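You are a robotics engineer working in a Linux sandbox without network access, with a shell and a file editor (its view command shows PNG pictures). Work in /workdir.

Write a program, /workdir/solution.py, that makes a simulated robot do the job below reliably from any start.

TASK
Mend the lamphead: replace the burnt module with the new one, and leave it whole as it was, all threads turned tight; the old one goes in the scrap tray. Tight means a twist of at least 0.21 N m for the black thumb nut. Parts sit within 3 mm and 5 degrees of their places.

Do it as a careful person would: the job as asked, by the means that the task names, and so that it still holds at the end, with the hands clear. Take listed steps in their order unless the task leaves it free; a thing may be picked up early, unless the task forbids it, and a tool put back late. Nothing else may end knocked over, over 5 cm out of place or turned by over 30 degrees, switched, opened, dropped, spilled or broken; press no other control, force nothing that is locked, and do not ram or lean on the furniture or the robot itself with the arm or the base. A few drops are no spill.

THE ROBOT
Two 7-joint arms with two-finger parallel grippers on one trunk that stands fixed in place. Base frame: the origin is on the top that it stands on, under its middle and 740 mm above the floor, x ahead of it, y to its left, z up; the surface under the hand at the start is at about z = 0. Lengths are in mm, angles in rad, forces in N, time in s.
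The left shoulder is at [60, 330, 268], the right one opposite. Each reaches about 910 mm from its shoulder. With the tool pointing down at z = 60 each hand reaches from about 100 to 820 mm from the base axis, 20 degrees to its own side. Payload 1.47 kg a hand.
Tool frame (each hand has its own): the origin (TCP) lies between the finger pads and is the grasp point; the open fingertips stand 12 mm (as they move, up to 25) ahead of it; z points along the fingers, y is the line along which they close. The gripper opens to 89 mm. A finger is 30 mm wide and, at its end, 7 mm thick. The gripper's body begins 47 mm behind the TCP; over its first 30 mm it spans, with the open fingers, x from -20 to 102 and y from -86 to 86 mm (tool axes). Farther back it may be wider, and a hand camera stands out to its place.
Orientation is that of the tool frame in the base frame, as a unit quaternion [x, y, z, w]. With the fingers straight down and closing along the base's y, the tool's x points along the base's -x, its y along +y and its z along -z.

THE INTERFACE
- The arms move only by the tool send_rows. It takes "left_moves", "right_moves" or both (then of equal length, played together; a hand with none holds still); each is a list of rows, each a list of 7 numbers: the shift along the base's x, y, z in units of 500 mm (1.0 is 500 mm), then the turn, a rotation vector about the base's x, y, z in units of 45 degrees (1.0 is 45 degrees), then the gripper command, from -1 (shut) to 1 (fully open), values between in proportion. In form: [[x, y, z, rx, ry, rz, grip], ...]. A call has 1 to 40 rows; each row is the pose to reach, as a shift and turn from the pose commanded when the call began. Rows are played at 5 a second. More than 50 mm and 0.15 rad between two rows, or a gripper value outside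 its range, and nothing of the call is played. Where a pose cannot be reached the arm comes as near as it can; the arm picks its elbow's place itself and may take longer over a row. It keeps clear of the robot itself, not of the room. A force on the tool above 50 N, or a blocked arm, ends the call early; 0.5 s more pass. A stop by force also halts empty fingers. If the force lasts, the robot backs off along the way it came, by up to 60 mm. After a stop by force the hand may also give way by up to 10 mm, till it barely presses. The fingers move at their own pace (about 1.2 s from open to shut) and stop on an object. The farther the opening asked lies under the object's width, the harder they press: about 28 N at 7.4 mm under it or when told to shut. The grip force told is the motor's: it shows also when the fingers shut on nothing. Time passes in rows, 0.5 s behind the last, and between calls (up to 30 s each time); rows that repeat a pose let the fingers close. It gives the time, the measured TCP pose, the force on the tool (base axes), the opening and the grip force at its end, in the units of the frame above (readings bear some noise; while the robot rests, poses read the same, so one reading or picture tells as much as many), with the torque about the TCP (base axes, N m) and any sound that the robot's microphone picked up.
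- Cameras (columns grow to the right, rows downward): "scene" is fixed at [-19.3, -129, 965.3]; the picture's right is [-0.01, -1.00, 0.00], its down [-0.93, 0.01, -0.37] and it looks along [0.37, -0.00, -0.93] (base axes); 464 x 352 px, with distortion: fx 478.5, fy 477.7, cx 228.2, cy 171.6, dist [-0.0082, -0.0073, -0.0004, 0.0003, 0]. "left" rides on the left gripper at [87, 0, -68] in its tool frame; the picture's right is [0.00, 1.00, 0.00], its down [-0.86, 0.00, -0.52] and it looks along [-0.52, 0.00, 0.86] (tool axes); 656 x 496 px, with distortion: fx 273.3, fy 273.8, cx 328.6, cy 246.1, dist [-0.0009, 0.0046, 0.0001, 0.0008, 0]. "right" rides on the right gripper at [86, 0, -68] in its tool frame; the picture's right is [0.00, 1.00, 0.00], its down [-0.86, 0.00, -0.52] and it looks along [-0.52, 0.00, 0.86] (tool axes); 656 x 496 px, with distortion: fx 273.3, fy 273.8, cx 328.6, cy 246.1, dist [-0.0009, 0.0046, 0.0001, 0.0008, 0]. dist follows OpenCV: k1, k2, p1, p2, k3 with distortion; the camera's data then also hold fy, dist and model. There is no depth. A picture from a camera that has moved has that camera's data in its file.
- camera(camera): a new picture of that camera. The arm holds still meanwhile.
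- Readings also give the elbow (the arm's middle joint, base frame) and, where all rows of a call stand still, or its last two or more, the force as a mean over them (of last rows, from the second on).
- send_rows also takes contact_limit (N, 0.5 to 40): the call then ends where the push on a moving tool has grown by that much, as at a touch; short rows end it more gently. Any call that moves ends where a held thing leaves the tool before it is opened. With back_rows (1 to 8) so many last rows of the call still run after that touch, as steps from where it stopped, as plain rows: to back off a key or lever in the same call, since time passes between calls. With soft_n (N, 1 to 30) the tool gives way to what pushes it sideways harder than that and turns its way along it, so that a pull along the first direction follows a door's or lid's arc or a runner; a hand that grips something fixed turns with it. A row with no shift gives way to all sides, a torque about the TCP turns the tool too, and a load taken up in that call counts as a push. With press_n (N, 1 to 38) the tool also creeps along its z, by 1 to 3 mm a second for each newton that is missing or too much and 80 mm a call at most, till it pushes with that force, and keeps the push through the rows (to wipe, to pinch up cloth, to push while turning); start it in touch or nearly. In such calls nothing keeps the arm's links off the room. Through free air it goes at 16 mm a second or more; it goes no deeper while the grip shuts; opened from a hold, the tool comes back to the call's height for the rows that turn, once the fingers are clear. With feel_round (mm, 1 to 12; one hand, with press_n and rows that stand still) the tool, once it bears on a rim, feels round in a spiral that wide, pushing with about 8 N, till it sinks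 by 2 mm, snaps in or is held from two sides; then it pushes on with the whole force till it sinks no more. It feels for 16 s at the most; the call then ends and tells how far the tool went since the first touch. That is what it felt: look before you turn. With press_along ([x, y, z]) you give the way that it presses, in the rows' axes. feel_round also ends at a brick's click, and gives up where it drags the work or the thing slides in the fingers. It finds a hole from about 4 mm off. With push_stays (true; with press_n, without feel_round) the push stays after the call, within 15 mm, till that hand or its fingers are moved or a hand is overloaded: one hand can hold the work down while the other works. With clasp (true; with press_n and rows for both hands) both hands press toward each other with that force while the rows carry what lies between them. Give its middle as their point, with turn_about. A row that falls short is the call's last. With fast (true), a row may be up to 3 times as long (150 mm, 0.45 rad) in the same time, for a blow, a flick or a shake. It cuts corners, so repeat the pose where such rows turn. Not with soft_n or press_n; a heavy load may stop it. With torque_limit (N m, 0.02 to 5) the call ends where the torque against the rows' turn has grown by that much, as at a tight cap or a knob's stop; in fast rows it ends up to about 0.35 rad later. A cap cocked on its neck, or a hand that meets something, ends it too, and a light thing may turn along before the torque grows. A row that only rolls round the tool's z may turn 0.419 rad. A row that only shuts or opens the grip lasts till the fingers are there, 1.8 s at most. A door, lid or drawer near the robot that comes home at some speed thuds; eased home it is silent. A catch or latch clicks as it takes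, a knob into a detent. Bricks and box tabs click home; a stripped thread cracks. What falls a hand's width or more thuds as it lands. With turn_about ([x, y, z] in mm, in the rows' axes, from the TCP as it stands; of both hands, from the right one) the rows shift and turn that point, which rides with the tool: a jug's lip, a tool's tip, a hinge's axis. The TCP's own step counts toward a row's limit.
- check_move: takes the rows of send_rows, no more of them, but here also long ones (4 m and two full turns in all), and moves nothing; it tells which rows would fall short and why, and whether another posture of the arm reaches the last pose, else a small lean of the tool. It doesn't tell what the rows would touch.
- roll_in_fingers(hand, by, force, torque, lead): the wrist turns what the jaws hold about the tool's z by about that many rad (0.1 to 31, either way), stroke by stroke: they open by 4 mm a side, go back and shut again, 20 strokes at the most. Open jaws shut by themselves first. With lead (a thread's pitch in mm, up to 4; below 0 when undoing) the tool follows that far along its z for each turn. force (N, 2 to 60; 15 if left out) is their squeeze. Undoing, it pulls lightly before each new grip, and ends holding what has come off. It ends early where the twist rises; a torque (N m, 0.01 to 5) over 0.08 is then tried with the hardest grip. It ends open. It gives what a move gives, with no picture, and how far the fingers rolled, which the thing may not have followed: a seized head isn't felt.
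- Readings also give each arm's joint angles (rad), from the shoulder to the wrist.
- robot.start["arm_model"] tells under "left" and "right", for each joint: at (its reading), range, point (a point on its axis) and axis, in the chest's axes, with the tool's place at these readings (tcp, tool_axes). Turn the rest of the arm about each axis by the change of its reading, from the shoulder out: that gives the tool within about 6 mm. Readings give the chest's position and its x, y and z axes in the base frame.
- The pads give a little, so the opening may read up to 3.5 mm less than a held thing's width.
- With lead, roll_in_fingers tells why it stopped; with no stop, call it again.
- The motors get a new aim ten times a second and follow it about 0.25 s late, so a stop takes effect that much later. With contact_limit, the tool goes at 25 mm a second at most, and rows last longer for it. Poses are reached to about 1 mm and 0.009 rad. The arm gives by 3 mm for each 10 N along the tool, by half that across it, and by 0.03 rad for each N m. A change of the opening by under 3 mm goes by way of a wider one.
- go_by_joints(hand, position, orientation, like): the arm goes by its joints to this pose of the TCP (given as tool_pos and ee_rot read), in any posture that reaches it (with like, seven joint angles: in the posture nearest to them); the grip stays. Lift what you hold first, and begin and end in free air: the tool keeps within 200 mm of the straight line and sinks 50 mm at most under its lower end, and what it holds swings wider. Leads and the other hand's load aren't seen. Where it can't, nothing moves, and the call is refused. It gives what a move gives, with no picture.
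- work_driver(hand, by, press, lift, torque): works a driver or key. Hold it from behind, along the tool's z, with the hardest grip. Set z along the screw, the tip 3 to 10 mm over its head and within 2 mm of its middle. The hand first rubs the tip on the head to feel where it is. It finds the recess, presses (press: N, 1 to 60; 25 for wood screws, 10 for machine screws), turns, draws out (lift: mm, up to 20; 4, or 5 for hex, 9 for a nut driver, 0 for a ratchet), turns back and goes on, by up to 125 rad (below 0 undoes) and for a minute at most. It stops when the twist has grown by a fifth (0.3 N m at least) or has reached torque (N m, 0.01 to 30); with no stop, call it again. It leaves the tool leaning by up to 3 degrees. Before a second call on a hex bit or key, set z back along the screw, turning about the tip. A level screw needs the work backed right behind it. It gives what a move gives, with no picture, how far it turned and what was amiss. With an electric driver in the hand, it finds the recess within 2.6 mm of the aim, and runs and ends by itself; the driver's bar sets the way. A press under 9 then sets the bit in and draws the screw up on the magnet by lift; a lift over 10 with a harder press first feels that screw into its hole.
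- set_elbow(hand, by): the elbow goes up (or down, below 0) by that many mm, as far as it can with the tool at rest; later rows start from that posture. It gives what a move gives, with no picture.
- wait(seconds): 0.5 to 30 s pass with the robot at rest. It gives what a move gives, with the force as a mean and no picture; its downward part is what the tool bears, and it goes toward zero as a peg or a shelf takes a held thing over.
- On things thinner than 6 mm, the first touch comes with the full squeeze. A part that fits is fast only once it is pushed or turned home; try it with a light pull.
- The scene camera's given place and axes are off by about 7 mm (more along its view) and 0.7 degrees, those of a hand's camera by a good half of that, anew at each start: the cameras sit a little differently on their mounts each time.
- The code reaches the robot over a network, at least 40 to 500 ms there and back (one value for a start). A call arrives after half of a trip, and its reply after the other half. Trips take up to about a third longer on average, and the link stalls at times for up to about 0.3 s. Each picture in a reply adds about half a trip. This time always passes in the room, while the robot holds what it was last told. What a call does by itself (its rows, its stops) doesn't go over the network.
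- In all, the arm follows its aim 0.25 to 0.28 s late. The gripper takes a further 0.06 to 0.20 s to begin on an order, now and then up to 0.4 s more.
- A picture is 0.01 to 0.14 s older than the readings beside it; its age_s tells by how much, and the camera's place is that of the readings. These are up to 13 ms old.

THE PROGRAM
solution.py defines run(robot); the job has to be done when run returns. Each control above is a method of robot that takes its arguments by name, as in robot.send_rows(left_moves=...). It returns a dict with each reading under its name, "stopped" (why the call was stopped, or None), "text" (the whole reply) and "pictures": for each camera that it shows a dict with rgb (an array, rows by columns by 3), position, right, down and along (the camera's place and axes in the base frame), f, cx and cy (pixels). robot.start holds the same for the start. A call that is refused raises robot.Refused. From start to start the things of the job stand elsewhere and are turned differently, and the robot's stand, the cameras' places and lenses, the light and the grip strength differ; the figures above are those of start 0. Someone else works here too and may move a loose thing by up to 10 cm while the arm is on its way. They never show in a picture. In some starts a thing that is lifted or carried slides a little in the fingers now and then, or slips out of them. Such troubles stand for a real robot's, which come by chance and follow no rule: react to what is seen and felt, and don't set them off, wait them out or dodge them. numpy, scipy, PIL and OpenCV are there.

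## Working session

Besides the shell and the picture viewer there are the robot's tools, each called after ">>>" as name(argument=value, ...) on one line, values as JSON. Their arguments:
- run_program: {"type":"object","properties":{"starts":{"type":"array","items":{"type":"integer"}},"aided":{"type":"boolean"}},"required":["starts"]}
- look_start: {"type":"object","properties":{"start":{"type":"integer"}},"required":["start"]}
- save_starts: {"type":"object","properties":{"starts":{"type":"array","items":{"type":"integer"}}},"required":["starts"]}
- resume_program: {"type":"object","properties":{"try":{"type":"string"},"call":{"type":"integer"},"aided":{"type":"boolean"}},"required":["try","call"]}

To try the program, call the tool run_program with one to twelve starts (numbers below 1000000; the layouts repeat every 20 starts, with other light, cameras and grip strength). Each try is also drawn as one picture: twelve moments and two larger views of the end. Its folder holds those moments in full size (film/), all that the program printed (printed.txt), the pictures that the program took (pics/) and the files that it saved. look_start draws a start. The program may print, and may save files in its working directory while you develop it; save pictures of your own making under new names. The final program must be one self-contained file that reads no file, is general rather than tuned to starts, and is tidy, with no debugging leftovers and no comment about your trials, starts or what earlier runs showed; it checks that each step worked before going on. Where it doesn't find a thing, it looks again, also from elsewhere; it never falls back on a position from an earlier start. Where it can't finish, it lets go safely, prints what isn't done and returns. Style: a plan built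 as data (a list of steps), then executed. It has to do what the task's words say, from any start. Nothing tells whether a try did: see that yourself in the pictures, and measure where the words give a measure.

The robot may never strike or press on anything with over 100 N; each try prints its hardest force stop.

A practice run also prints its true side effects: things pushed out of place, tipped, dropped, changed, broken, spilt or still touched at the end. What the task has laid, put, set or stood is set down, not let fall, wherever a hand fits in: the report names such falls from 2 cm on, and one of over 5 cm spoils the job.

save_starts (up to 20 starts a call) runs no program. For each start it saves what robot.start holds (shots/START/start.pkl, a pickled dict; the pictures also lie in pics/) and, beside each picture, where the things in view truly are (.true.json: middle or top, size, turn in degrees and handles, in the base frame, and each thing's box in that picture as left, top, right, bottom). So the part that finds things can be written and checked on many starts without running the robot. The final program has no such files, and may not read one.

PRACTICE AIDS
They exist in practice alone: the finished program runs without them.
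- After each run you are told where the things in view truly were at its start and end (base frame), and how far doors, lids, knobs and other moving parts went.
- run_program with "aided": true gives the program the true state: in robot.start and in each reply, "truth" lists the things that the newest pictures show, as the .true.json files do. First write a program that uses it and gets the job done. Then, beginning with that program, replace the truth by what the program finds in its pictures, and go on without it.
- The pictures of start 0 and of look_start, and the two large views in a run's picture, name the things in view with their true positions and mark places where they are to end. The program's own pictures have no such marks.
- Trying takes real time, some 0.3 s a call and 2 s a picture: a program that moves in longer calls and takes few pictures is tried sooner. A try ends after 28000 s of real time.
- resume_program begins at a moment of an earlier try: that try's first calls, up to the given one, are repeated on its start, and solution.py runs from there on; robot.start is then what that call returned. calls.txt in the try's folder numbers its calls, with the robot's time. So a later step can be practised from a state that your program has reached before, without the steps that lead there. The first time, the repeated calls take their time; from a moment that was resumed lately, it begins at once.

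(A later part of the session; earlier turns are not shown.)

View /workdir/dev/m.png

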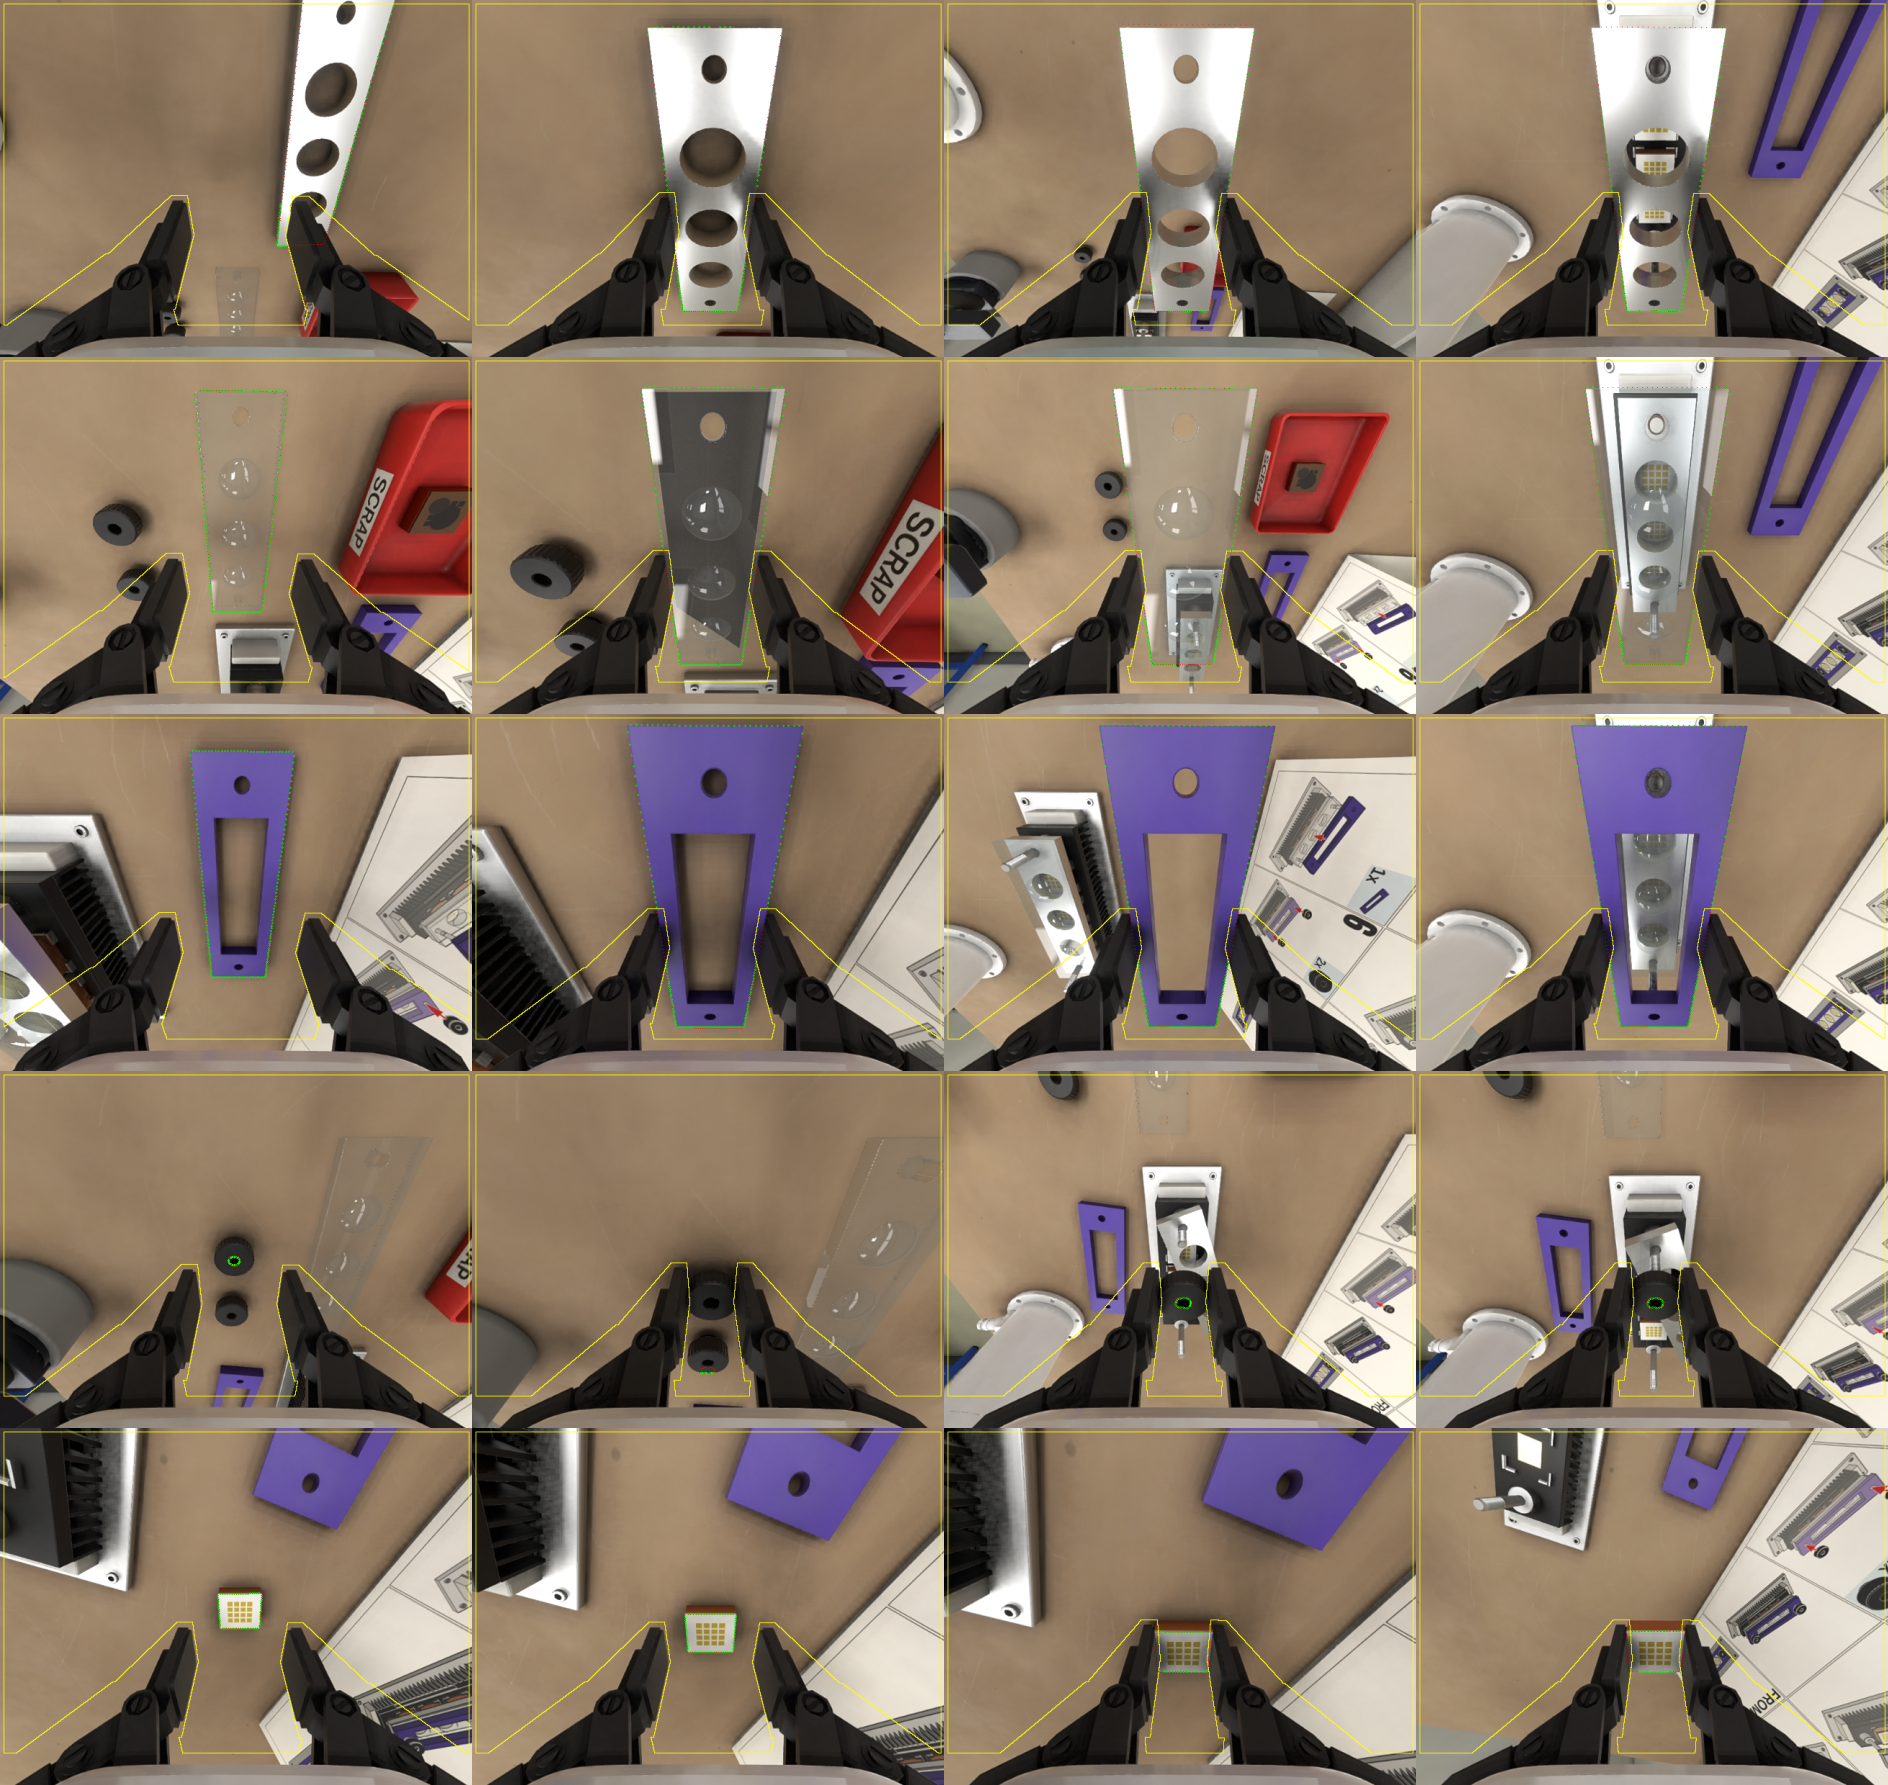

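```bash
cd /workdir && ls -la . src dev && cat dev/build.sh && cat src/a_geometry.py src/b_vision.py
```

```text
.:
total 152
drwxr-xr-x  9 agent agent  4096 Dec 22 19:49 .
drwxr-xr-x 22 root  root   4096 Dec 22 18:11 ..
drwxr-xr-x  2 agent agent  4096 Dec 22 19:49 __pycache__
drwxr-xr-x  2 agent agent  4096 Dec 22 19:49 dev
-rw-r--r--  1 agent agent 55894 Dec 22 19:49 final.py
drwxr-xr-x  2 agent agent  4096 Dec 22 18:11 pics
drwxr-xr-x 27 agent agent  4096 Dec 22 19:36 runs
drwxr-xr-x 22 agent agent  4096 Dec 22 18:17 shots
-rw-r--r--  1 agent agent 59435 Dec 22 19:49 solution.py
drwxr-xr-x  2 agent agent  4096 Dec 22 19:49 src
drwxr-xr-x  3 agent agent  4096 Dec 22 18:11 start0

dev:
total 10296
drwxr-xr-x 2 agent agent    4096 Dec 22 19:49 .
drwxr-xr-x 9 agent agent    4096 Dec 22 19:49 ..
-rwxr-xr-x 1 agent agent     272 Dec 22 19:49 build.sh
-rw-r--r-- 1 agent agent    1530 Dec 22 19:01 cal0.py
-rw-r--r-- 1 agent agent    1144 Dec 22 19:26 col.py
-rw-r--r-- 1 agent agent    2932 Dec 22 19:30 core0.py
-rw-r--r-- 1 agent agent    3541 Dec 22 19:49 debug.py
-rw-r--r-- 1 agent agent     905 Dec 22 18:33 kin.py
-rw-r--r-- 1 agent agent    2603 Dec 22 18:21 lib0.py
-rw-r--r-- 1 agent agent    4278 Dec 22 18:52 lib1.py
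-rw-r--r-- 1 agent agent 4325795 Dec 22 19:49 m.png
-rw-r--r-- 1 agent agent 1690723 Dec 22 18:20 m2.png
-rw-r--r-- 1 agent agent    1062 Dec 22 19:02 meas.py
-rw-r--r-- 1 agent agent     987 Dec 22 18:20 mont.py
-rw-r--r-- 1 agent agent    1225 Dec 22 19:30 ortho.py
-rw-r--r-- 1 agent agent 2233322 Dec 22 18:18 scenes0.png
-rw-r--r-- 1 agent agent 2196121 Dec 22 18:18 scenes1.png
-rw-r--r-- 1 agent agent    1031 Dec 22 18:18 summ.py
-rw-r--r-- 1 agent agent     830 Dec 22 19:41 t1.py
-rw-r--r-- 1 agent agent     846 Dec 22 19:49 t2.py
-rw-r--r-- 1 agent agent    2309 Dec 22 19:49 t3.py
-rw-r--r-- 1 agent agent    1659 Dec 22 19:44 t4.py
-rw-r--r-- 1 agent agent    2135 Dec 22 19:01 vis0.py
-rw-r--r-- 1 agent agent    1925 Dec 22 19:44 vt.py

src:
total 72
drwxr-xr-x 2 agent agent  4096 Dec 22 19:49 .
drwxr-xr-x 9 agent agent  4096 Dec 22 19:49 ..
-rw-r--r-- 1 agent agent  5989 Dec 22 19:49 a_geometry.py
-rw-r--r-- 1 agent agent 11378 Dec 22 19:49 b_vision.py
-rw-r--r-- 1 agent agent  7002 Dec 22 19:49 c_arm.py
-rw-r--r-- 1 agent agent  6452 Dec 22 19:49 d_bench.py
-rw-r--r-- 1 agent agent 25073 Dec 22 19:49 e_job.py
#!/bin/bash
cd /workdir
cat src/a_geometry.py src/b_vision.py src/c_arm.py src/d_bench.py src/e_job.py > final.py
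if [ "$1" = final ]; then cp final.py solution.py; else cat final.py dev/debug.py $1 > solution.py; fi
python3 -m py_compile solution.py && wc -l solution.py
"""Mend the lamphead: open it, swap the burnt module for the new one and close it again.

Lengths are in mm, angles in rad. Poses are 4x4 matrices in the base frame. A thing's frame lies in
the middle of its underside, x along its length. A hand's frame lies at the TCP, with z pointing
back along the fingers, y along the line on which they close and x away from the hand's camera.
"""
from dataclasses import dataclass, field

import cv2
import numpy as np
from numpy import pi as PI
from numpy.linalg import inv, norm
from scipy import ndimage
from scipy.optimize import least_squares
from scipy.spatial.transform import Rotation


class Trouble(Exception):
    """A step did not go as it should; it may be tried again."""


# ---------------------------------------------------------------- geometry

def wrap(angle, period=2 * PI):
    return (angle + period / 2) % period - period / 2


def twist(vector):
    """The pose made of a shift and a rotation vector."""
    pose = np.eye(4)
    pose[:3, 3] = vector[:3]
    pose[:3, :3] = Rotation.from_rotvec(vector[3:6]).as_matrix()
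    return pose


def frame(x=0.0, y=0.0, z=0.0, yaw=0.0):
    return twist([x, y, z, 0, 0, yaw])


def yaw_of(pose):
    return np.arctan2(pose[1, 0] - pose[0, 1], pose[0, 0] + pose[1, 1])


def upright(pose, z):
    """The level pose with this one's place and heading, at the height z."""
    return frame(pose[0, 3], pose[1, 3], z, yaw_of(pose))


def raised(pose, height):
    return frame(z=height) @ pose


def gap(start, goal):
    """Shift and rotation vector, in base axes, from one pose to another."""
    turn = Rotation.from_matrix(goal[:3, :3] @ start[:3, :3].T).as_rotvec()
    return np.r_[goal[:3, 3] - start[:3, 3], turn]


def shifted(pose, step):
    """The pose after a step as gap() gives it."""
    moved = twist(step)
    moved[:3, :3] = moved[:3, :3] @ pose[:3, :3]
    moved[:3, 3] += pose[:3, 3]
    return moved


def apart(one, other):
    return norm(one[:2, 3] - other[:2, 3])


def carry(pose, points):
    return points @ pose[:3, :3].T + pose[:3, 3]


def lattice(xs, ys, z):
    """Points of a level grid, indexed by x and y."""
    x, y = np.meshgrid(xs, ys, indexing="ij")
    return np.stack([x, y, np.full(x.shape, float(z))], -1)


def slab(back, front, half_width, z):
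    """Points that cover a level rectangle, at most 12 mm apart."""
    xs = np.linspace(back, front, int((front - back) / 12) + 2)
    ys = np.linspace(-half_width, half_width, int(half_width / 6) + 2)
    return lattice(xs, ys, z).reshape(-1, 3)


# ---------------------------------------------------------------- the things

@dataclass(frozen=True)
class Shape:
    length: float
    width: float
    height: float
    tone: str = ""            # the colour measure that sets it off from its surroundings
    symmetry: float = PI      # turn after which it looks the same; 0 for a round thing
    walls: bool = True        # whether its sides share that colour
    grip: float = 0.0         # height of the TCP over its underside when it is held
    holes: tuple = ()         # cut-outs: place along its length and shape
    mark: "Shape" = None      # a feature in its middle that shows better than its outline
    slope: float = np.inf     # how steeply it rises from its front edge

    def depth(self, x, y):
        """How far points lie outside its outline (below 0: inside)."""
        if not self.symmetry:
            return np.hypot(x, y) - self.width / 2
        return np.maximum(abs(x) - self.length / 2, abs(y) - self.width / 2)

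    def solid(self, x, y):
        return np.all([self.depth(x, y) < 0] + [hole.depth(x - place, y) > 0 for place, hole in self.holes], 0)

    def outline(self):
        """Points on the edge of its top and their outward normals."""
        if not self.symmetry:
            normals = np.array([(np.cos(a), np.sin(a), 0) for a in np.arange(32) * PI / 16])
            return normals * self.width / 2 + (0, 0, self.height), normals
        x, y, z = self.length / 2, self.width / 2, self.height
        along = np.linspace(2 - x, x - 2, max(18, int(x / 1.5)))
        across = np.linspace(1.5 - y, y - 1.5, int(y / 0.85))
        pairs = [[(a, s * y, z), (0, s, 0)] for a in along for s in (-1, 1)]
        pairs += [[(s * x, a, z), (s, 0, 0)] for a in across for s in (-1, 1)]
        return np.array(pairs).transpose(1, 0, 2)

    def turns(self):
        """The turns about its upright axis that leave it as it is, the smallest first."""
        step = self.symmetry or PI / 6
        return sorted(wrap(np.arange(0, 2 * PI - 0.01, step)), key=abs)


def disc(diameter, height=0, tone="", **more):
    return Shape(diameter, diameter, height, tone, symmetry=0, **more)


STUDS = (-80.0, 80.0)         # places along the lamphead
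NESTS = (-44.0, 0.0, 44.0)
STUD_TOP = 104.0
NEST_FLOOR = 45.0
TRAY_FLOOR = 4.0
THREAD_PITCH = 1.25
TIGHT = 0.3                   # N m at the wrist, safely over the 0.21 asked for

NUT = disc(30, 18, "dark", grip=27.5, mark=disc(9.6, 18, "hollow", walls=False))
HOOD = Shape(192, 56, 11, "purple", grip=23.0, holes=((0, Shape(124, 34, 0)),))
LENS = Shape(184, 50, 9, "glass", grip=23.8)
REFLECTOR = Shape(184, 44, 12, "metal", walls=False, grip=25.0, holes=tuple((x, disc(29)) for x in NESTS))
MODULE = Shape(32, 32, 12, "white", symmetry=PI / 2, walls=False, grip=28.0)
BURNT = Shape(32, 32, 12, "dark", symmetry=PI / 2, grip=28.0)
TRAY = Shape(130, 100, 30, "red")
LEAFLET = Shape(424, 196, 270, slope=2.0)
LAMP_BODY = [(0, Shape(244, 84, 12)), (0, Shape(214, 56, 58))] + [(x, disc(10, STUD_TOP)) for x in STUDS]
ROBOT_BODY = [(frame(60, 330), disc(126, 600)), (frame(60, -330), disc(126, 600)), (frame(), disc(150, 600))]


@dataclass(eq=False)
class Thing:
    name: str
    shape: Shape
    seat: tuple = None        # where it belongs: place along the lamphead and height
    place: str = "lamp"       # "lamp", "hand", "table", "tray" or "lost"
    pose: np.ndarray = None   # where it was last known to be


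# ---------------------------------------------------------------- seeing

def camera_pose(picture):
    u, _, vt = np.linalg.svd(np.array([picture["right"], picture["down"], picture["along"]], float).T)
    pose = frame(*picture["position"])
    pose[:3, :3] = u @ vt
    return pose


def fingertip(opening):
    """How far the fingertips stand ahead of the TCP."""
    return np.interp(opening, [20, 32, 44, 50, 56, 70, 89], [24.8, 24.3, 23.4, 22.8, 21.7, 19, 12])


@dataclass
class Camera:
    """A hand's camera: its stated seat on the hand, that seat's error and the table's colour in it."""
    seat: np.ndarray
    error: np.ndarray = field(default_factory=lambda: np.eye(4))
    table: np.ndarray = None
    doubt: float = 3.0        # mm by which it may still be off

    def learn_table(self, views):
        ground = lattice(np.arange(120, 420, 6), np.arange(-600, 600, 6), 0).reshape(-1, 3)
        colours = np.concatenate([np.stack([view.sample(hue, ground) for hue in view.hues], 1)
                                  [view.sample(view.clear, ground) > 0.99] for view in views])
        self.table = np.median(colours, 0)
        for _ in range(3):
            self.table = np.median(colours[abs(colours - self.table).max(1) < 0.06], 0)


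class View:
    """One picture of a hand's camera, with its geometry and its colour measures."""

    def __init__(self, camera, picture, opening):
        self.camera = camera
        self.stated = camera_pose(picture)
        self.hand = self.stated @ inv(camera.seat)
        self.focal = np.array([picture["f"], picture.get("fy", picture["f"])])
        self.centre = np.array([picture["cx"], picture["cy"]])
        self.distortion = picture.get("dist", np.zeros(5))
        self.rgb = picture["rgb"].astype(np.float32)
        red, green, blue = np.log(cv2.GaussianBlur(self.rgb, (0, 0), 1.0) + 6).transpose(2, 0, 1)
        self.hues = (red - blue, red - 2 * green + blue)
        self.light = green
        self.clear = self.past_gripper(opening)
        self.measures = {}

    @property
    def pose(self):
        return self.stated @ self.camera.error

    def project(self, points):
        """Pixels of points; those far outside the field of view land far outside the picture."""
        local = carry(inv(self.pose), points)
        flat = np.clip(local[..., :2] / np.maximum(local[..., 2:], 1.0), -2.5, 2.5)
        x, y = flat[..., 0], flat[..., 1]
        k1, k2, p1, p2, k3 = self.distortion
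        r2 = x * x + y * y
        gain = 1 + r2 * (k1 + r2 * (k2 + r2 * k3))
        bent = np.stack([x * gain + 2 * p1 * x * y + p2 * (r2 + 2 * x * x),
                         y * gain + p1 * (r2 + 2 * y * y) + 2 * p2 * x * y], -1)
        return bent * self.focal + self.centre

    def sample(self, image, points):
        return pixels(image, self.project(points))

    def past_gripper(self, opening):
        """1 where the gripper does not hide the room."""
        mask = np.zeros(self.light.shape, np.float32)
        mask[5:int(0.91 * len(mask)), 5:-5] = 1
        inner, tip = opening / 2, fingertip(opening) + 1.5
        finger = [(inner, -tip), (inner + 9, -tip), (inner, 22), (inner + 25, 22)]
        linkage = [(inner + 4, 17), (inner + 24, 17), (inner + 44, 50), (8, 62)]
        for side in (-1, 1):
            for section in (finger, linkage):
                corners = np.array([(x, side * y, z) for x in (-16, 16) for y, z in section])
                outline = np.rint(self.project(carry(self.hand, corners))).astype(np.int32)
                cv2.fillConvexPoly(mask, cv2.convexHull(outline), 0)
        return mask

    def measure(self, name):
        """A picture that is near 0 on the bare table and near 1 on things of the named colour."""
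        if not self.measures:
            cool, tint = self.camera.table[0] - self.hues[0], self.hues[1] - self.camera.table[1]
            odd = np.hypot(cool, 0.7 * tint)
            plain = (odd < 0.05) & (self.clear > 0)
            level = np.median(self.light[plain] if plain.sum() > 500 else self.light)
            light = self.light - level
            red, green, blue = (self.rgb / np.exp(level)).transpose(2, 0, 1)
            warmth = np.exp(self.camera.table[0] / 2)
            self.measures = {
                "table": ((odd < 0.055) & (light > -0.8)).astype(np.float32),
                "purple": (blue - green + 0.15) / 0.75,
                "red": -cool / 0.9,
                "glass": np.clip(cool / 0.09, -0.5, 1.0),
                "metal": np.clip(cool / 0.32, -0.5, 1.0),
                "white": np.clip(np.minimum(light / 0.35, odd / 0.12), -0.3, 1.2),
                "hollow": -light / 1.2,
                "dark": 1.15 - (red - 0.5 * blue) / (warmth - 0.5 / warmth) * 1.3,
            }
        return self.measures[name]


def pixels(image, places):
    return ndimage.map_coordinates(image, [places[..., 1], places[..., 0]], order=1, cval=0.0)


def overhead(view, name, points):
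    """A colour measure at these points, from 0 to 1, and whether the view shows them."""
    places = view.project(points)
    return np.clip(2.5 * pixels(view.measure(name), places) - 0.75, 0, 1), pixels(view.clear, places) > 0.99


def best_match(picture, points, template, size, yaws):
    """The pose in an overhead picture that suits a template (x, y -> weights) best, and its score."""
    cell = points[1, 0, 0] - points[0, 0, 0]
    span = np.arange(-int(size / cell), int(size / cell) + 1) * cell
    scores = []
    for yaw in yaws:
        local = carry(frame(yaw=-yaw), lattice(span, span, 0))
        weights = template(local[..., 0], local[..., 1]).astype(np.float32)
        response = cv2.filter2D(picture.astype(np.float32), -1, weights, borderType=cv2.BORDER_CONSTANT)
        place = np.unravel_index(response.argmax(), response.shape)
        scores.append((response[place], *points[place][:2], yaw))
    score, x, y, yaw = max(scores)
    return frame(x, y, 0, yaw), score


def search(views, shape, around, reach, screened=None):
    """The likeliest pose of a thing that lies level at the height of `around`, and a score up to 1.

    screened(eye, points) tells which points lie under or behind other things.
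    """
    size = np.hypot(shape.length, shape.width) / 2 + 12
    cell = 2.0 if reach < 300 else 3.0
    span = np.arange(-reach - size, reach + size, cell)
    floor = around[2, 3]
    points = lattice(around[0, 3] + span, around[1, 3] + span, floor + shape.height * (0.6 if shape.walls else 1))
    total, weight = 0.003, 0.01
    for view in views:
        value, seen = overhead(view, shape.tone, points)
        if screened:
            seen &= ~screened(view.pose[:3, 3], points)
        sharpness = seen * (300 / norm(points - view.pose[:3, 3], axis=-1)) ** 2
        total, weight = total + value * sharpness, weight + sharpness

    def template(x, y):
        inside = shape.solid(x, y)
        outside = (shape.depth(x, y) < 11) & ~ndimage.binary_dilation(inside, iterations=1 + shape.walls)
        return inside / inside.sum() - outside / outside.sum()

    step = 8 / size if shape.symmetry else PI
    yaws = yaw_of(around) + np.arange(-0.5, 0.5, step / (shape.symmetry or PI)) * shape.symmetry
    pose, score = best_match(total / weight, points, template, size, yaws)
    return raised(pose, floor), score


def edges(view, shape, pose, reach):
    """Look across the outline for its edges: model points, pixels found, their normals, points in view."""
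    points, normals = shape.outline()
    if shape.walls:
        facing = ((carry(inv(pose), view.pose[:3, 3]) - points) * normals).sum(1) > 0
        points[facing, 2] = 0
    places = view.project(carry(pose, points))
    along = view.project(carry(pose, points + 0.1 * np.cross((0, 0, 1), normals))) - places
    along /= norm(along, axis=1, keepdims=True) + 1e-9
    across = along[:, ::-1] * (1, -1)
    across *= np.sign(((view.project(carry(pose, points + 0.1 * normals)) - places) * across).sum(1))[:, None]
    offsets = np.arange(-reach - 2, reach + 2.1, 0.5)
    lines = places[:, None] + offsets[:, None] * across[:, None]
    profile = sum(pixels(view.measure(shape.tone), lines + k * along[:, None]) for k in (-1.5, 0, 1.5)) / 3
    fall = -2 * ndimage.gaussian_filter1d(profile, 1.6, axis=1, order=1, mode="nearest")
    peak = np.clip((fall * np.exp(-0.5 * (offsets / (1.3 * reach)) ** 2)).argmax(1), 1, len(offsets) - 2)
    before, top, after = (fall[np.arange(len(points)), peak + k] for k in (-1, 0, 1))
    offset = offsets[peak] + 0.5 * np.clip(0.5 * (before - after) / np.minimum(before - 2 * top + after, -1e-6), -1, 1)
    found = places + offset[:, None] * across
    visible = (pixels(view.clear, found - 2.5 * across) > 0.99) & (pixels(view.clear, places - 2.5 * across) > 0.99)
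    if shape.tone in ("glass", "metal"):
        visible &= sum(pixels(view.measure("table"), found + k * across) for k in (3, 4.5, 6)) > 1.5
    good = visible & (top > 0.05) & (abs(offset) < reach)
    return points[good], found[good], across[good], visible.sum()


def refine(views, shape, pose, spread, reach=10, calibrate=False):
    """Fit a thing's outline to its edges; spread is how far each of its six freedoms is in doubt.

    With calibrate, the error of the camera's seat is fitted as well. Gives the pose and the share
    of the outline in view that lies on an edge.
    """
    camera, shape = views[0].camera, shape.mark or shape
    error = camera.error
    spread = np.r_[spread, 0.5, [3, 3, 3, 0.01, 0.01, 0.01] if calibrate else []]
    state = np.zeros(len(spread))

    def misfits(state):
        change = state * spread
        if calibrate:
            camera.error = error @ twist(change[7:])
        moved = pose @ twist(change[:6])
        return np.concatenate([((view.project(carry(moved, points)) - found) * across).sum(1) + change[6]
                               for view, (points, found, across, _) in zip(views, seen)])

    for width in (reach, 0.7 * reach, 0.4 * reach, 3, 3):
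        seen = [edges(view, shape, pose @ twist((state * spread)[:6]), max(width, 3)) for view in views]
        scale = max(0.5, width / 5)
        state = least_squares(lambda s: np.r_[np.arcsinh(misfits(s) / scale) * 0.7, s], state, method="lm").x
    support = (abs(misfits(state)) < 1.3).sum() / max(25, sum(count for *_, count in seen))
    return pose @ twist((state * spread)[:6]), support


def refine_level(views, shape, pose, reach=10, calibrate=False):
    """The same for a thing that lies level on a floor of known height."""
    doubt = 0.01 if calibrate else views[0].camera.doubt
    fitted, support = refine(views, shape, pose, (8, 8, doubt, 1e-5, 1e-5, 0.2 if shape.symmetry else 1e-5), reach, calibrate)
    return upright(fitted, pose[2, 3]), support


def find_leaflet(points, bare):
    """The leaflet's pose, from the straight foot and the two ends of what hides the table."""
    def template(x, y):
        half = LEAFLET.length / 2
        foot = (abs(x) < half) & (y > 0) & (y < 40)
        front = (abs(x) < half) & (y < 0) & (y > -20)
        ends = (abs(x) > half) & (abs(x) < half + 40) & (y > 0) & (y < 40)
        return foot / foot.sum() - 0.5 * front / front.sum() - 0.5 * ends / ends.sum()

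    pose, score = best_match(~bare, points, template, LEAFLET.length / 2 + 50, np.radians(np.arange(-150, -29, 2)))
    return pose @ frame(y=LEAFLET.width / 2), score
```

```bash
cd /workdir && cat src/c_arm.py src/d_bench.py
```

```text
# ---------------------------------------------------------------- moving

def gripper_points(opening):
    """Points on the underside of the gripper, its camera and the wrist, in the hand's frame."""
    inner, tip = opening / 2, fingertip(opening)
    profile = ((0, -tip), (8, -tip), (15, 0), (28, 18), (35, 33))
    fingers = [(x, side * (inner + y), z) for x in (-15, 0, 15) for side in (-1, 1) for y, z in profile]
    return np.r_[fingers, slab(-20, 20, inner + 42, 47), slab(-104, -20, 25, 47),
                 slab(-110, 45, 75, 77), slab(-80, 80, 80, 170)]


class Arm:
    def __init__(self, robot, name):
        self.robot, self.name, self.reply = robot, name, robot.start
        self.side = 1 if name == "left" else -1
        self.shoulder = frame(60, 330 * self.side)
        self.parking = frame(330, 600 * self.side, 380, -self.side * PI / 2)
        self.camera = Camera(inv(self.pose) @ camera_pose(robot.start["pictures"][name]))
        self.grip = 1.0
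        self.load = None      # the thing that it holds
        self.hold = None      # and that thing's pose in the hand

    def read(self, key):
        return np.array(self.reply[f"{self.name}_{key}"], float)

    @property
    def pose(self):
        pose = frame(*self.read("tool_pos"))
        pose[:3, :3] = Rotation.from_quat(self.read("ee_rot")).as_matrix() * (-1, 1, -1)
        return pose

    @property
    def opening(self):
        return float(self.read("opening"))

    def look(self):
        return View(self.camera, self.robot.camera(camera=self.name)["pictures"][self.name], self.opening)

    def bearing(self, pose):
        x, y = (pose - self.shoulder)[:2, 3]
        return np.arctan2(y, x)

    def winding(self, pose):
        """How far the wrist is wound at a pose: 0 with the camera away from the shoulder."""
        return wrap(self.bearing(pose) - yaw_of(pose) + PI)

    def wound(self, pose, winding):
        """The upright hand at this place with the wrist wound so far."""
        return frame(*pose[:3, 3], self.bearing(pose) + PI - winding)

    def turn_to(self, goal):
        """The turn about the upright that leads to the goal without passing the wrist's end."""
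        here, joint = self.pose, -self.side * self.read("joint angles")[6]
        winding = joint + wrap(self.winding(here) - joint)
        return wrap(self.bearing(goal) - self.bearing(here)) + winding - self.winding(goal)

    def rows(self, start, poses):
        units = np.repeat([500, PI / 4], 3)
        return {f"{self.name}_moves": [[*(gap(start, pose) / units).tolist(), self.grip] for pose in poses]}

    def can_follow(self, poses):
        try:
            return "fall short" not in self.robot.check_move(**self.rows(self.pose, poses))["text"]
        except self.robot.Refused:
            return False

    def move(self, *waypoints, step=30.0, **limits):
        """Go through the waypoints; gives why the move was stopped, if it was."""
        poses = [self.pose]
        for goal in waypoints:
            start, way = poses[-1], gap(poses[-1], goal)
            count = int(max(norm(way[:3]) / step, norm(way[3:]) / 0.14)) + 1
            poses += [shifted(start, way * (i + 1) / count) for i in range(count)]
        poses.append(poses[-1])
        for first in range(0, len(poses) - 1, 21):
            self.reply = self.robot.send_rows(**self.rows(poses[first], poses[first + 1:first + 22]), **limits)
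            self.check_load()
            if self.reply["stopped"]:
                return self.reply["stopped"]
            miss = gap(self.pose, poses[first:first + 22][-1])
            if norm(miss[:3]) > 10 or norm(miss[3:]) > 0.1:
                raise Trouble(f"the {self.name} hand fell short of its goal")
        return None

    def go(self, *waypoints, **manner):
        """A move through free air."""
        stopped = self.move(*waypoints, **manner)
        if stopped:
            raise Trouble(f"the {self.name} hand was stopped: {stopped}")

    def settle(self, goal, tolerance=0.35):
        """Go to a pose close by, and correct until the readings agree with it."""
        for gain in (1.0, 0.8, 0.8, 0.7, 0.7, 0.6):
            miss = gap(self.pose, goal)
            if norm(miss * (1, 1, 0.4, 30, 60, 90)) < tolerance * 1.4:
                return
            self.go(shifted(self.pose, miss * gain), step=12)

    def feel_to(self, goal, limit, step=4.0):
        """Move slowly toward a pose; tells whether a touch ended the move."""
        return bool(self.move(goal, step=step, contact_limit=limit))

    def lift(self, height):
        """Draw the hand straight up, easing past whatever rubs."""
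        top = self.pose[2, 3] + height
        for _ in range(4):
            if not self.feel_to(raised(self.pose, top - self.pose[2, 3]), 14, step=5):
                return
        raise Trouble(f"the {self.name} hand is caught and cannot rise")

    def spread(self, opening):
        """Ask for an opening; the fingers follow during the next move."""
        self.grip = float(np.clip(opening / 44.5 - 1, -1, 1))

    def set_fingers(self, opening):
        self.spread(opening)
        self.reply = self.robot.send_rows(**self.rows(self.pose, [self.pose] * 3))

    def close_on(self, thing):
        self.set_fingers(0)
        if abs(self.opening - thing.shape.width + 0.5) > 3:
            found = self.opening
            self.set_fingers(thing.shape.width + 16)
            raise Trouble(f"the fingers shut to {found:.0f} mm, not on the {thing.name}")
        self.take_up(thing)

    def take_up(self, thing):
        """Note that the thing is held; the pads have centred it and turned it square to them."""
        hold = inv(self.pose) @ thing.pose
        square = wrap(yaw_of(hold), thing.shape.symmetry) if thing.shape.symmetry else 0
        self.hold = frame(yaw=-square) @ hold
        self.hold[1, 3] = 0
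        self.load, thing.place = thing, "hand"

    def release(self, place):
        thing, self.load = self.load, None
        thing.place, thing.pose = place, self.pose @ self.hold
        self.set_fingers(thing.shape.width + 14)

    def check_load(self):
        thing = self.load
        if thing:
            thing.pose = self.pose @ self.hold
            if self.opening < thing.shape.width - 5:
                self.load, thing.place = None, "lost"
                raise Trouble(f"the {thing.name} slipped out of the fingers")

    def roll(self, by, torque):
        """Turn a nut along its thread; gives how far the fingers rolled and why they stopped."""
        self.reply = self.robot.roll_in_fingers(hand=self.name, by=by, force=15, torque=torque,
                                                lead=float(np.copysign(THREAD_PITCH, by)))
        self.spread(self.opening if self.opening > NUT.width + 4 else 0)
        return abs(self.reply.get("fingers rolled", 0)), self.reply["stopped"] or ""

    def raise_elbow(self):
        self.reply = self.robot.set_elbow(hand=self.name, by=300)
        self.check_load()


# ---------------------------------------------------------------- the bench

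CELL = 5.0
GROUND = lattice(np.arange(0, 800, CELL), np.arange(-800, 800, CELL), 0)
HOVER = 42.0                  # height over a grasp from which the hand takes its last look


class Bench:
    """What is known of the table and of all that stands on it."""

    def __init__(self):
        self.things = {thing.name: thing for thing in (
            Thing("first nut", NUT, (STUDS[0], 90.0)),
            Thing("second nut", NUT, (STUDS[1], 90.0)),
            Thing("hood", HOOD, (0.0, 79.0)),
            Thing("lens plate", LENS, (0.0, 70.0)),
            Thing("reflector", REFLECTOR, (0.0, 58.0)),
            Thing("burnt module", BURNT),
            Thing("new module", MODULE, place="table"),
            Thing("scrap tray", TRAY, place="table"))}
        self.lamp = None
        self.leaflet = None
        self.bare = None      # the cells of GROUND where the bare table has been seen

    def seat(self, thing):
        return self.lamp @ frame(thing.seat[0], 0, thing.seat[1])

    def set_lamp(self, hood):
        self.lamp = upright(hood, 0)
        for thing in self.things.values():
            if thing.seat and thing.place == "lamp":
                thing.pose = self.seat(thing)

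    def bodies(self, skip):
        yield from ROBOT_BODY
        if self.leaflet is not None:
            yield self.leaflet, LEAFLET
        if self.lamp is not None:
            yield from ((self.lamp @ frame(x), shape) for x, shape in LAMP_BODY)
        for thing in self.things.values():
            if thing.pose is not None and thing.place not in ("hand", "lost") and thing not in skip:
                yield thing.pose, thing.shape

    def heights(self, points, margin, skip=()):
        """The height of what stands within the margin of each point."""
        top = np.zeros(points.shape[:-1])
        for pose, shape in self.bodies(skip):
            x, y, _ = np.moveaxis(carry(inv(upright(pose, 0)), points), -1, 0)
            height = np.minimum(shape.height, shape.slope * np.maximum(y + shape.width / 2 + margin, 0.01))
            top = np.maximum(top, np.where(shape.depth(x, y) < margin, pose[2, 3] + height, 0))
        return top

    def screen(self, skip):
        """A test for points that lie under other things, or behind them as seen from an eye."""
        def screened(eye, points):
            hidden = self.heights(points, 4, skip) > max(points[0, 0, 2] - 12, 0)
            for z in (25, 40, 55, 75, 100, 150, 220):
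                if points[0, 0, 2] < z < eye[2]:
                    hidden |= self.heights(points + (eye - points) * (z - points[..., 2:]) / (eye[2] - points[..., 2:]), 3, skip) > z
            return hidden
        return screened

    def is_clear(self, hand, opening, skip):
        """Whether the gripper keeps off everything at this pose."""
        points = carry(hand, gripper_points(opening))
        tops = self.heights(points, 4, skip)
        return np.all(points[:, 2] > np.where(tops > 0, tops + 4, 0))

    def route(self, arm, goal, bow):
        """Waypoints to the goal, or to a place over it, that keep the hand and its load over everything."""
        here, turn = arm.pose, arm.turn_to(goal)
        body = gripper_points(arm.opening if arm.load else max(arm.opening, 44.5 * (arm.grip + 1)))
        if arm.load:
            shape = arm.load.shape
            body = np.r_[body, carry(arm.hold, slab(-shape.length / 2, shape.length / 2, shape.width / 2, 0))]
        leans = [gap(np.eye(4), frame(yaw=-yaw_of(pose)) @ pose) * (0, 0, 0, 1, 1, 1) for pose in (here, goal)]
        count = int(np.clip(max((apart(here, goal) + bow) / 25, abs(turn) / 0.13), 1, 34))
        poses, needs = [], []
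        for share in np.linspace(0, 1, count + 1):
            x, y = here[:2, 3] + share * (goal - here)[:2, 3]
            pose = frame(x + bow * np.sin(PI * share), y, 0, yaw_of(here) + share * turn)
            poses.append(pose @ twist(leans[0] + share * (leans[1] - leans[0])))
            points = carry(poses[-1], body)
            needs.append(np.max(np.maximum(self.heights(points, 12), 20) + 16 - points[:, 2]))
        line = np.linspace(here[2, 3], goal[2, 3], count + 1)
        zs = np.maximum(ndimage.maximum_filter1d(needs, 3), line.min() if arm.load else line)
        zs[0], zs[-1] = max(zs[0], line[0]), max(zs[-1], line[-1])
        zs = np.minimum(np.maximum.accumulate(zs), np.maximum.accumulate(zs[::-1])[::-1])
        if zs.max() > 480:
            return None
        return [raised(pose, z) for pose, z in zip(poses, zs)] + [raised(poses[-1], max(needs[-1], line[-1]))]

    def spots(self, arm, taker):
        """Poses for the arm's load on bare table where the taker can get at it again, the best first."""
        thing, shape = arm.load, arm.load.shape
        free = self.bare & (self.heights(GROUND, 4) == 0)
        room = ndimage.distance_transform_edt(np.pad(free, 1))[1:-1, 1:-1] * CELL
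        places = GROUND[::4, ::4].reshape(-1, 3)
        cost = norm(places - self.lamp[:3, 3], axis=1)
        for user in {arm, taker}:
            cost += 4 * np.maximum(abs(norm(places - user.shoulder[:3, 3], axis=1) - 420) - 100, 0)
        bearings = np.arctan2(*(places - arm.shoulder[:3, 3]).T[1::-1])
        choices = []
        for yaw in np.arange(12) * PI / 6:
            spine = carry(frame(yaw=yaw), lattice(np.linspace(-0.5, 0.5, 7) * (shape.length - shape.width), [0], 0))
            cells = (places + spine - GROUND[0, 0])[..., :2] / CELL
            around = ndimage.map_coordinates(room, np.moveaxis(cells, -1, 0), order=1).min(0) - shape.width / 2
            winding = abs(wrap(bearings - yaw + yaw_of(arm.hold) + PI))
            total = cost - 2.5 * np.minimum(around, 85) + 30 * winding
            choices += [(total[i], i, yaw) for i in np.flatnonzero((around > 32) & (winding < 2.1))]
        offered = []
        for _, i, yaw in sorted(choices):
            pose = frame(*places[i], yaw)
            if all(apart(pose, other) > 50 for other in offered) and self.is_clear(pose @ inv(arm.hold), shape.width + 30, [thing]):
                offered.append(pose)
                yield pose
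            if len(offered) == 8:
                return

    def block(self, pose, shape):
        """Keep this part of the table out of use."""
        x, y, _ = np.moveaxis(carry(inv(upright(pose, 0)), GROUND), -1, 0)
        self.bare &= shape.depth(x, y) > 10
```

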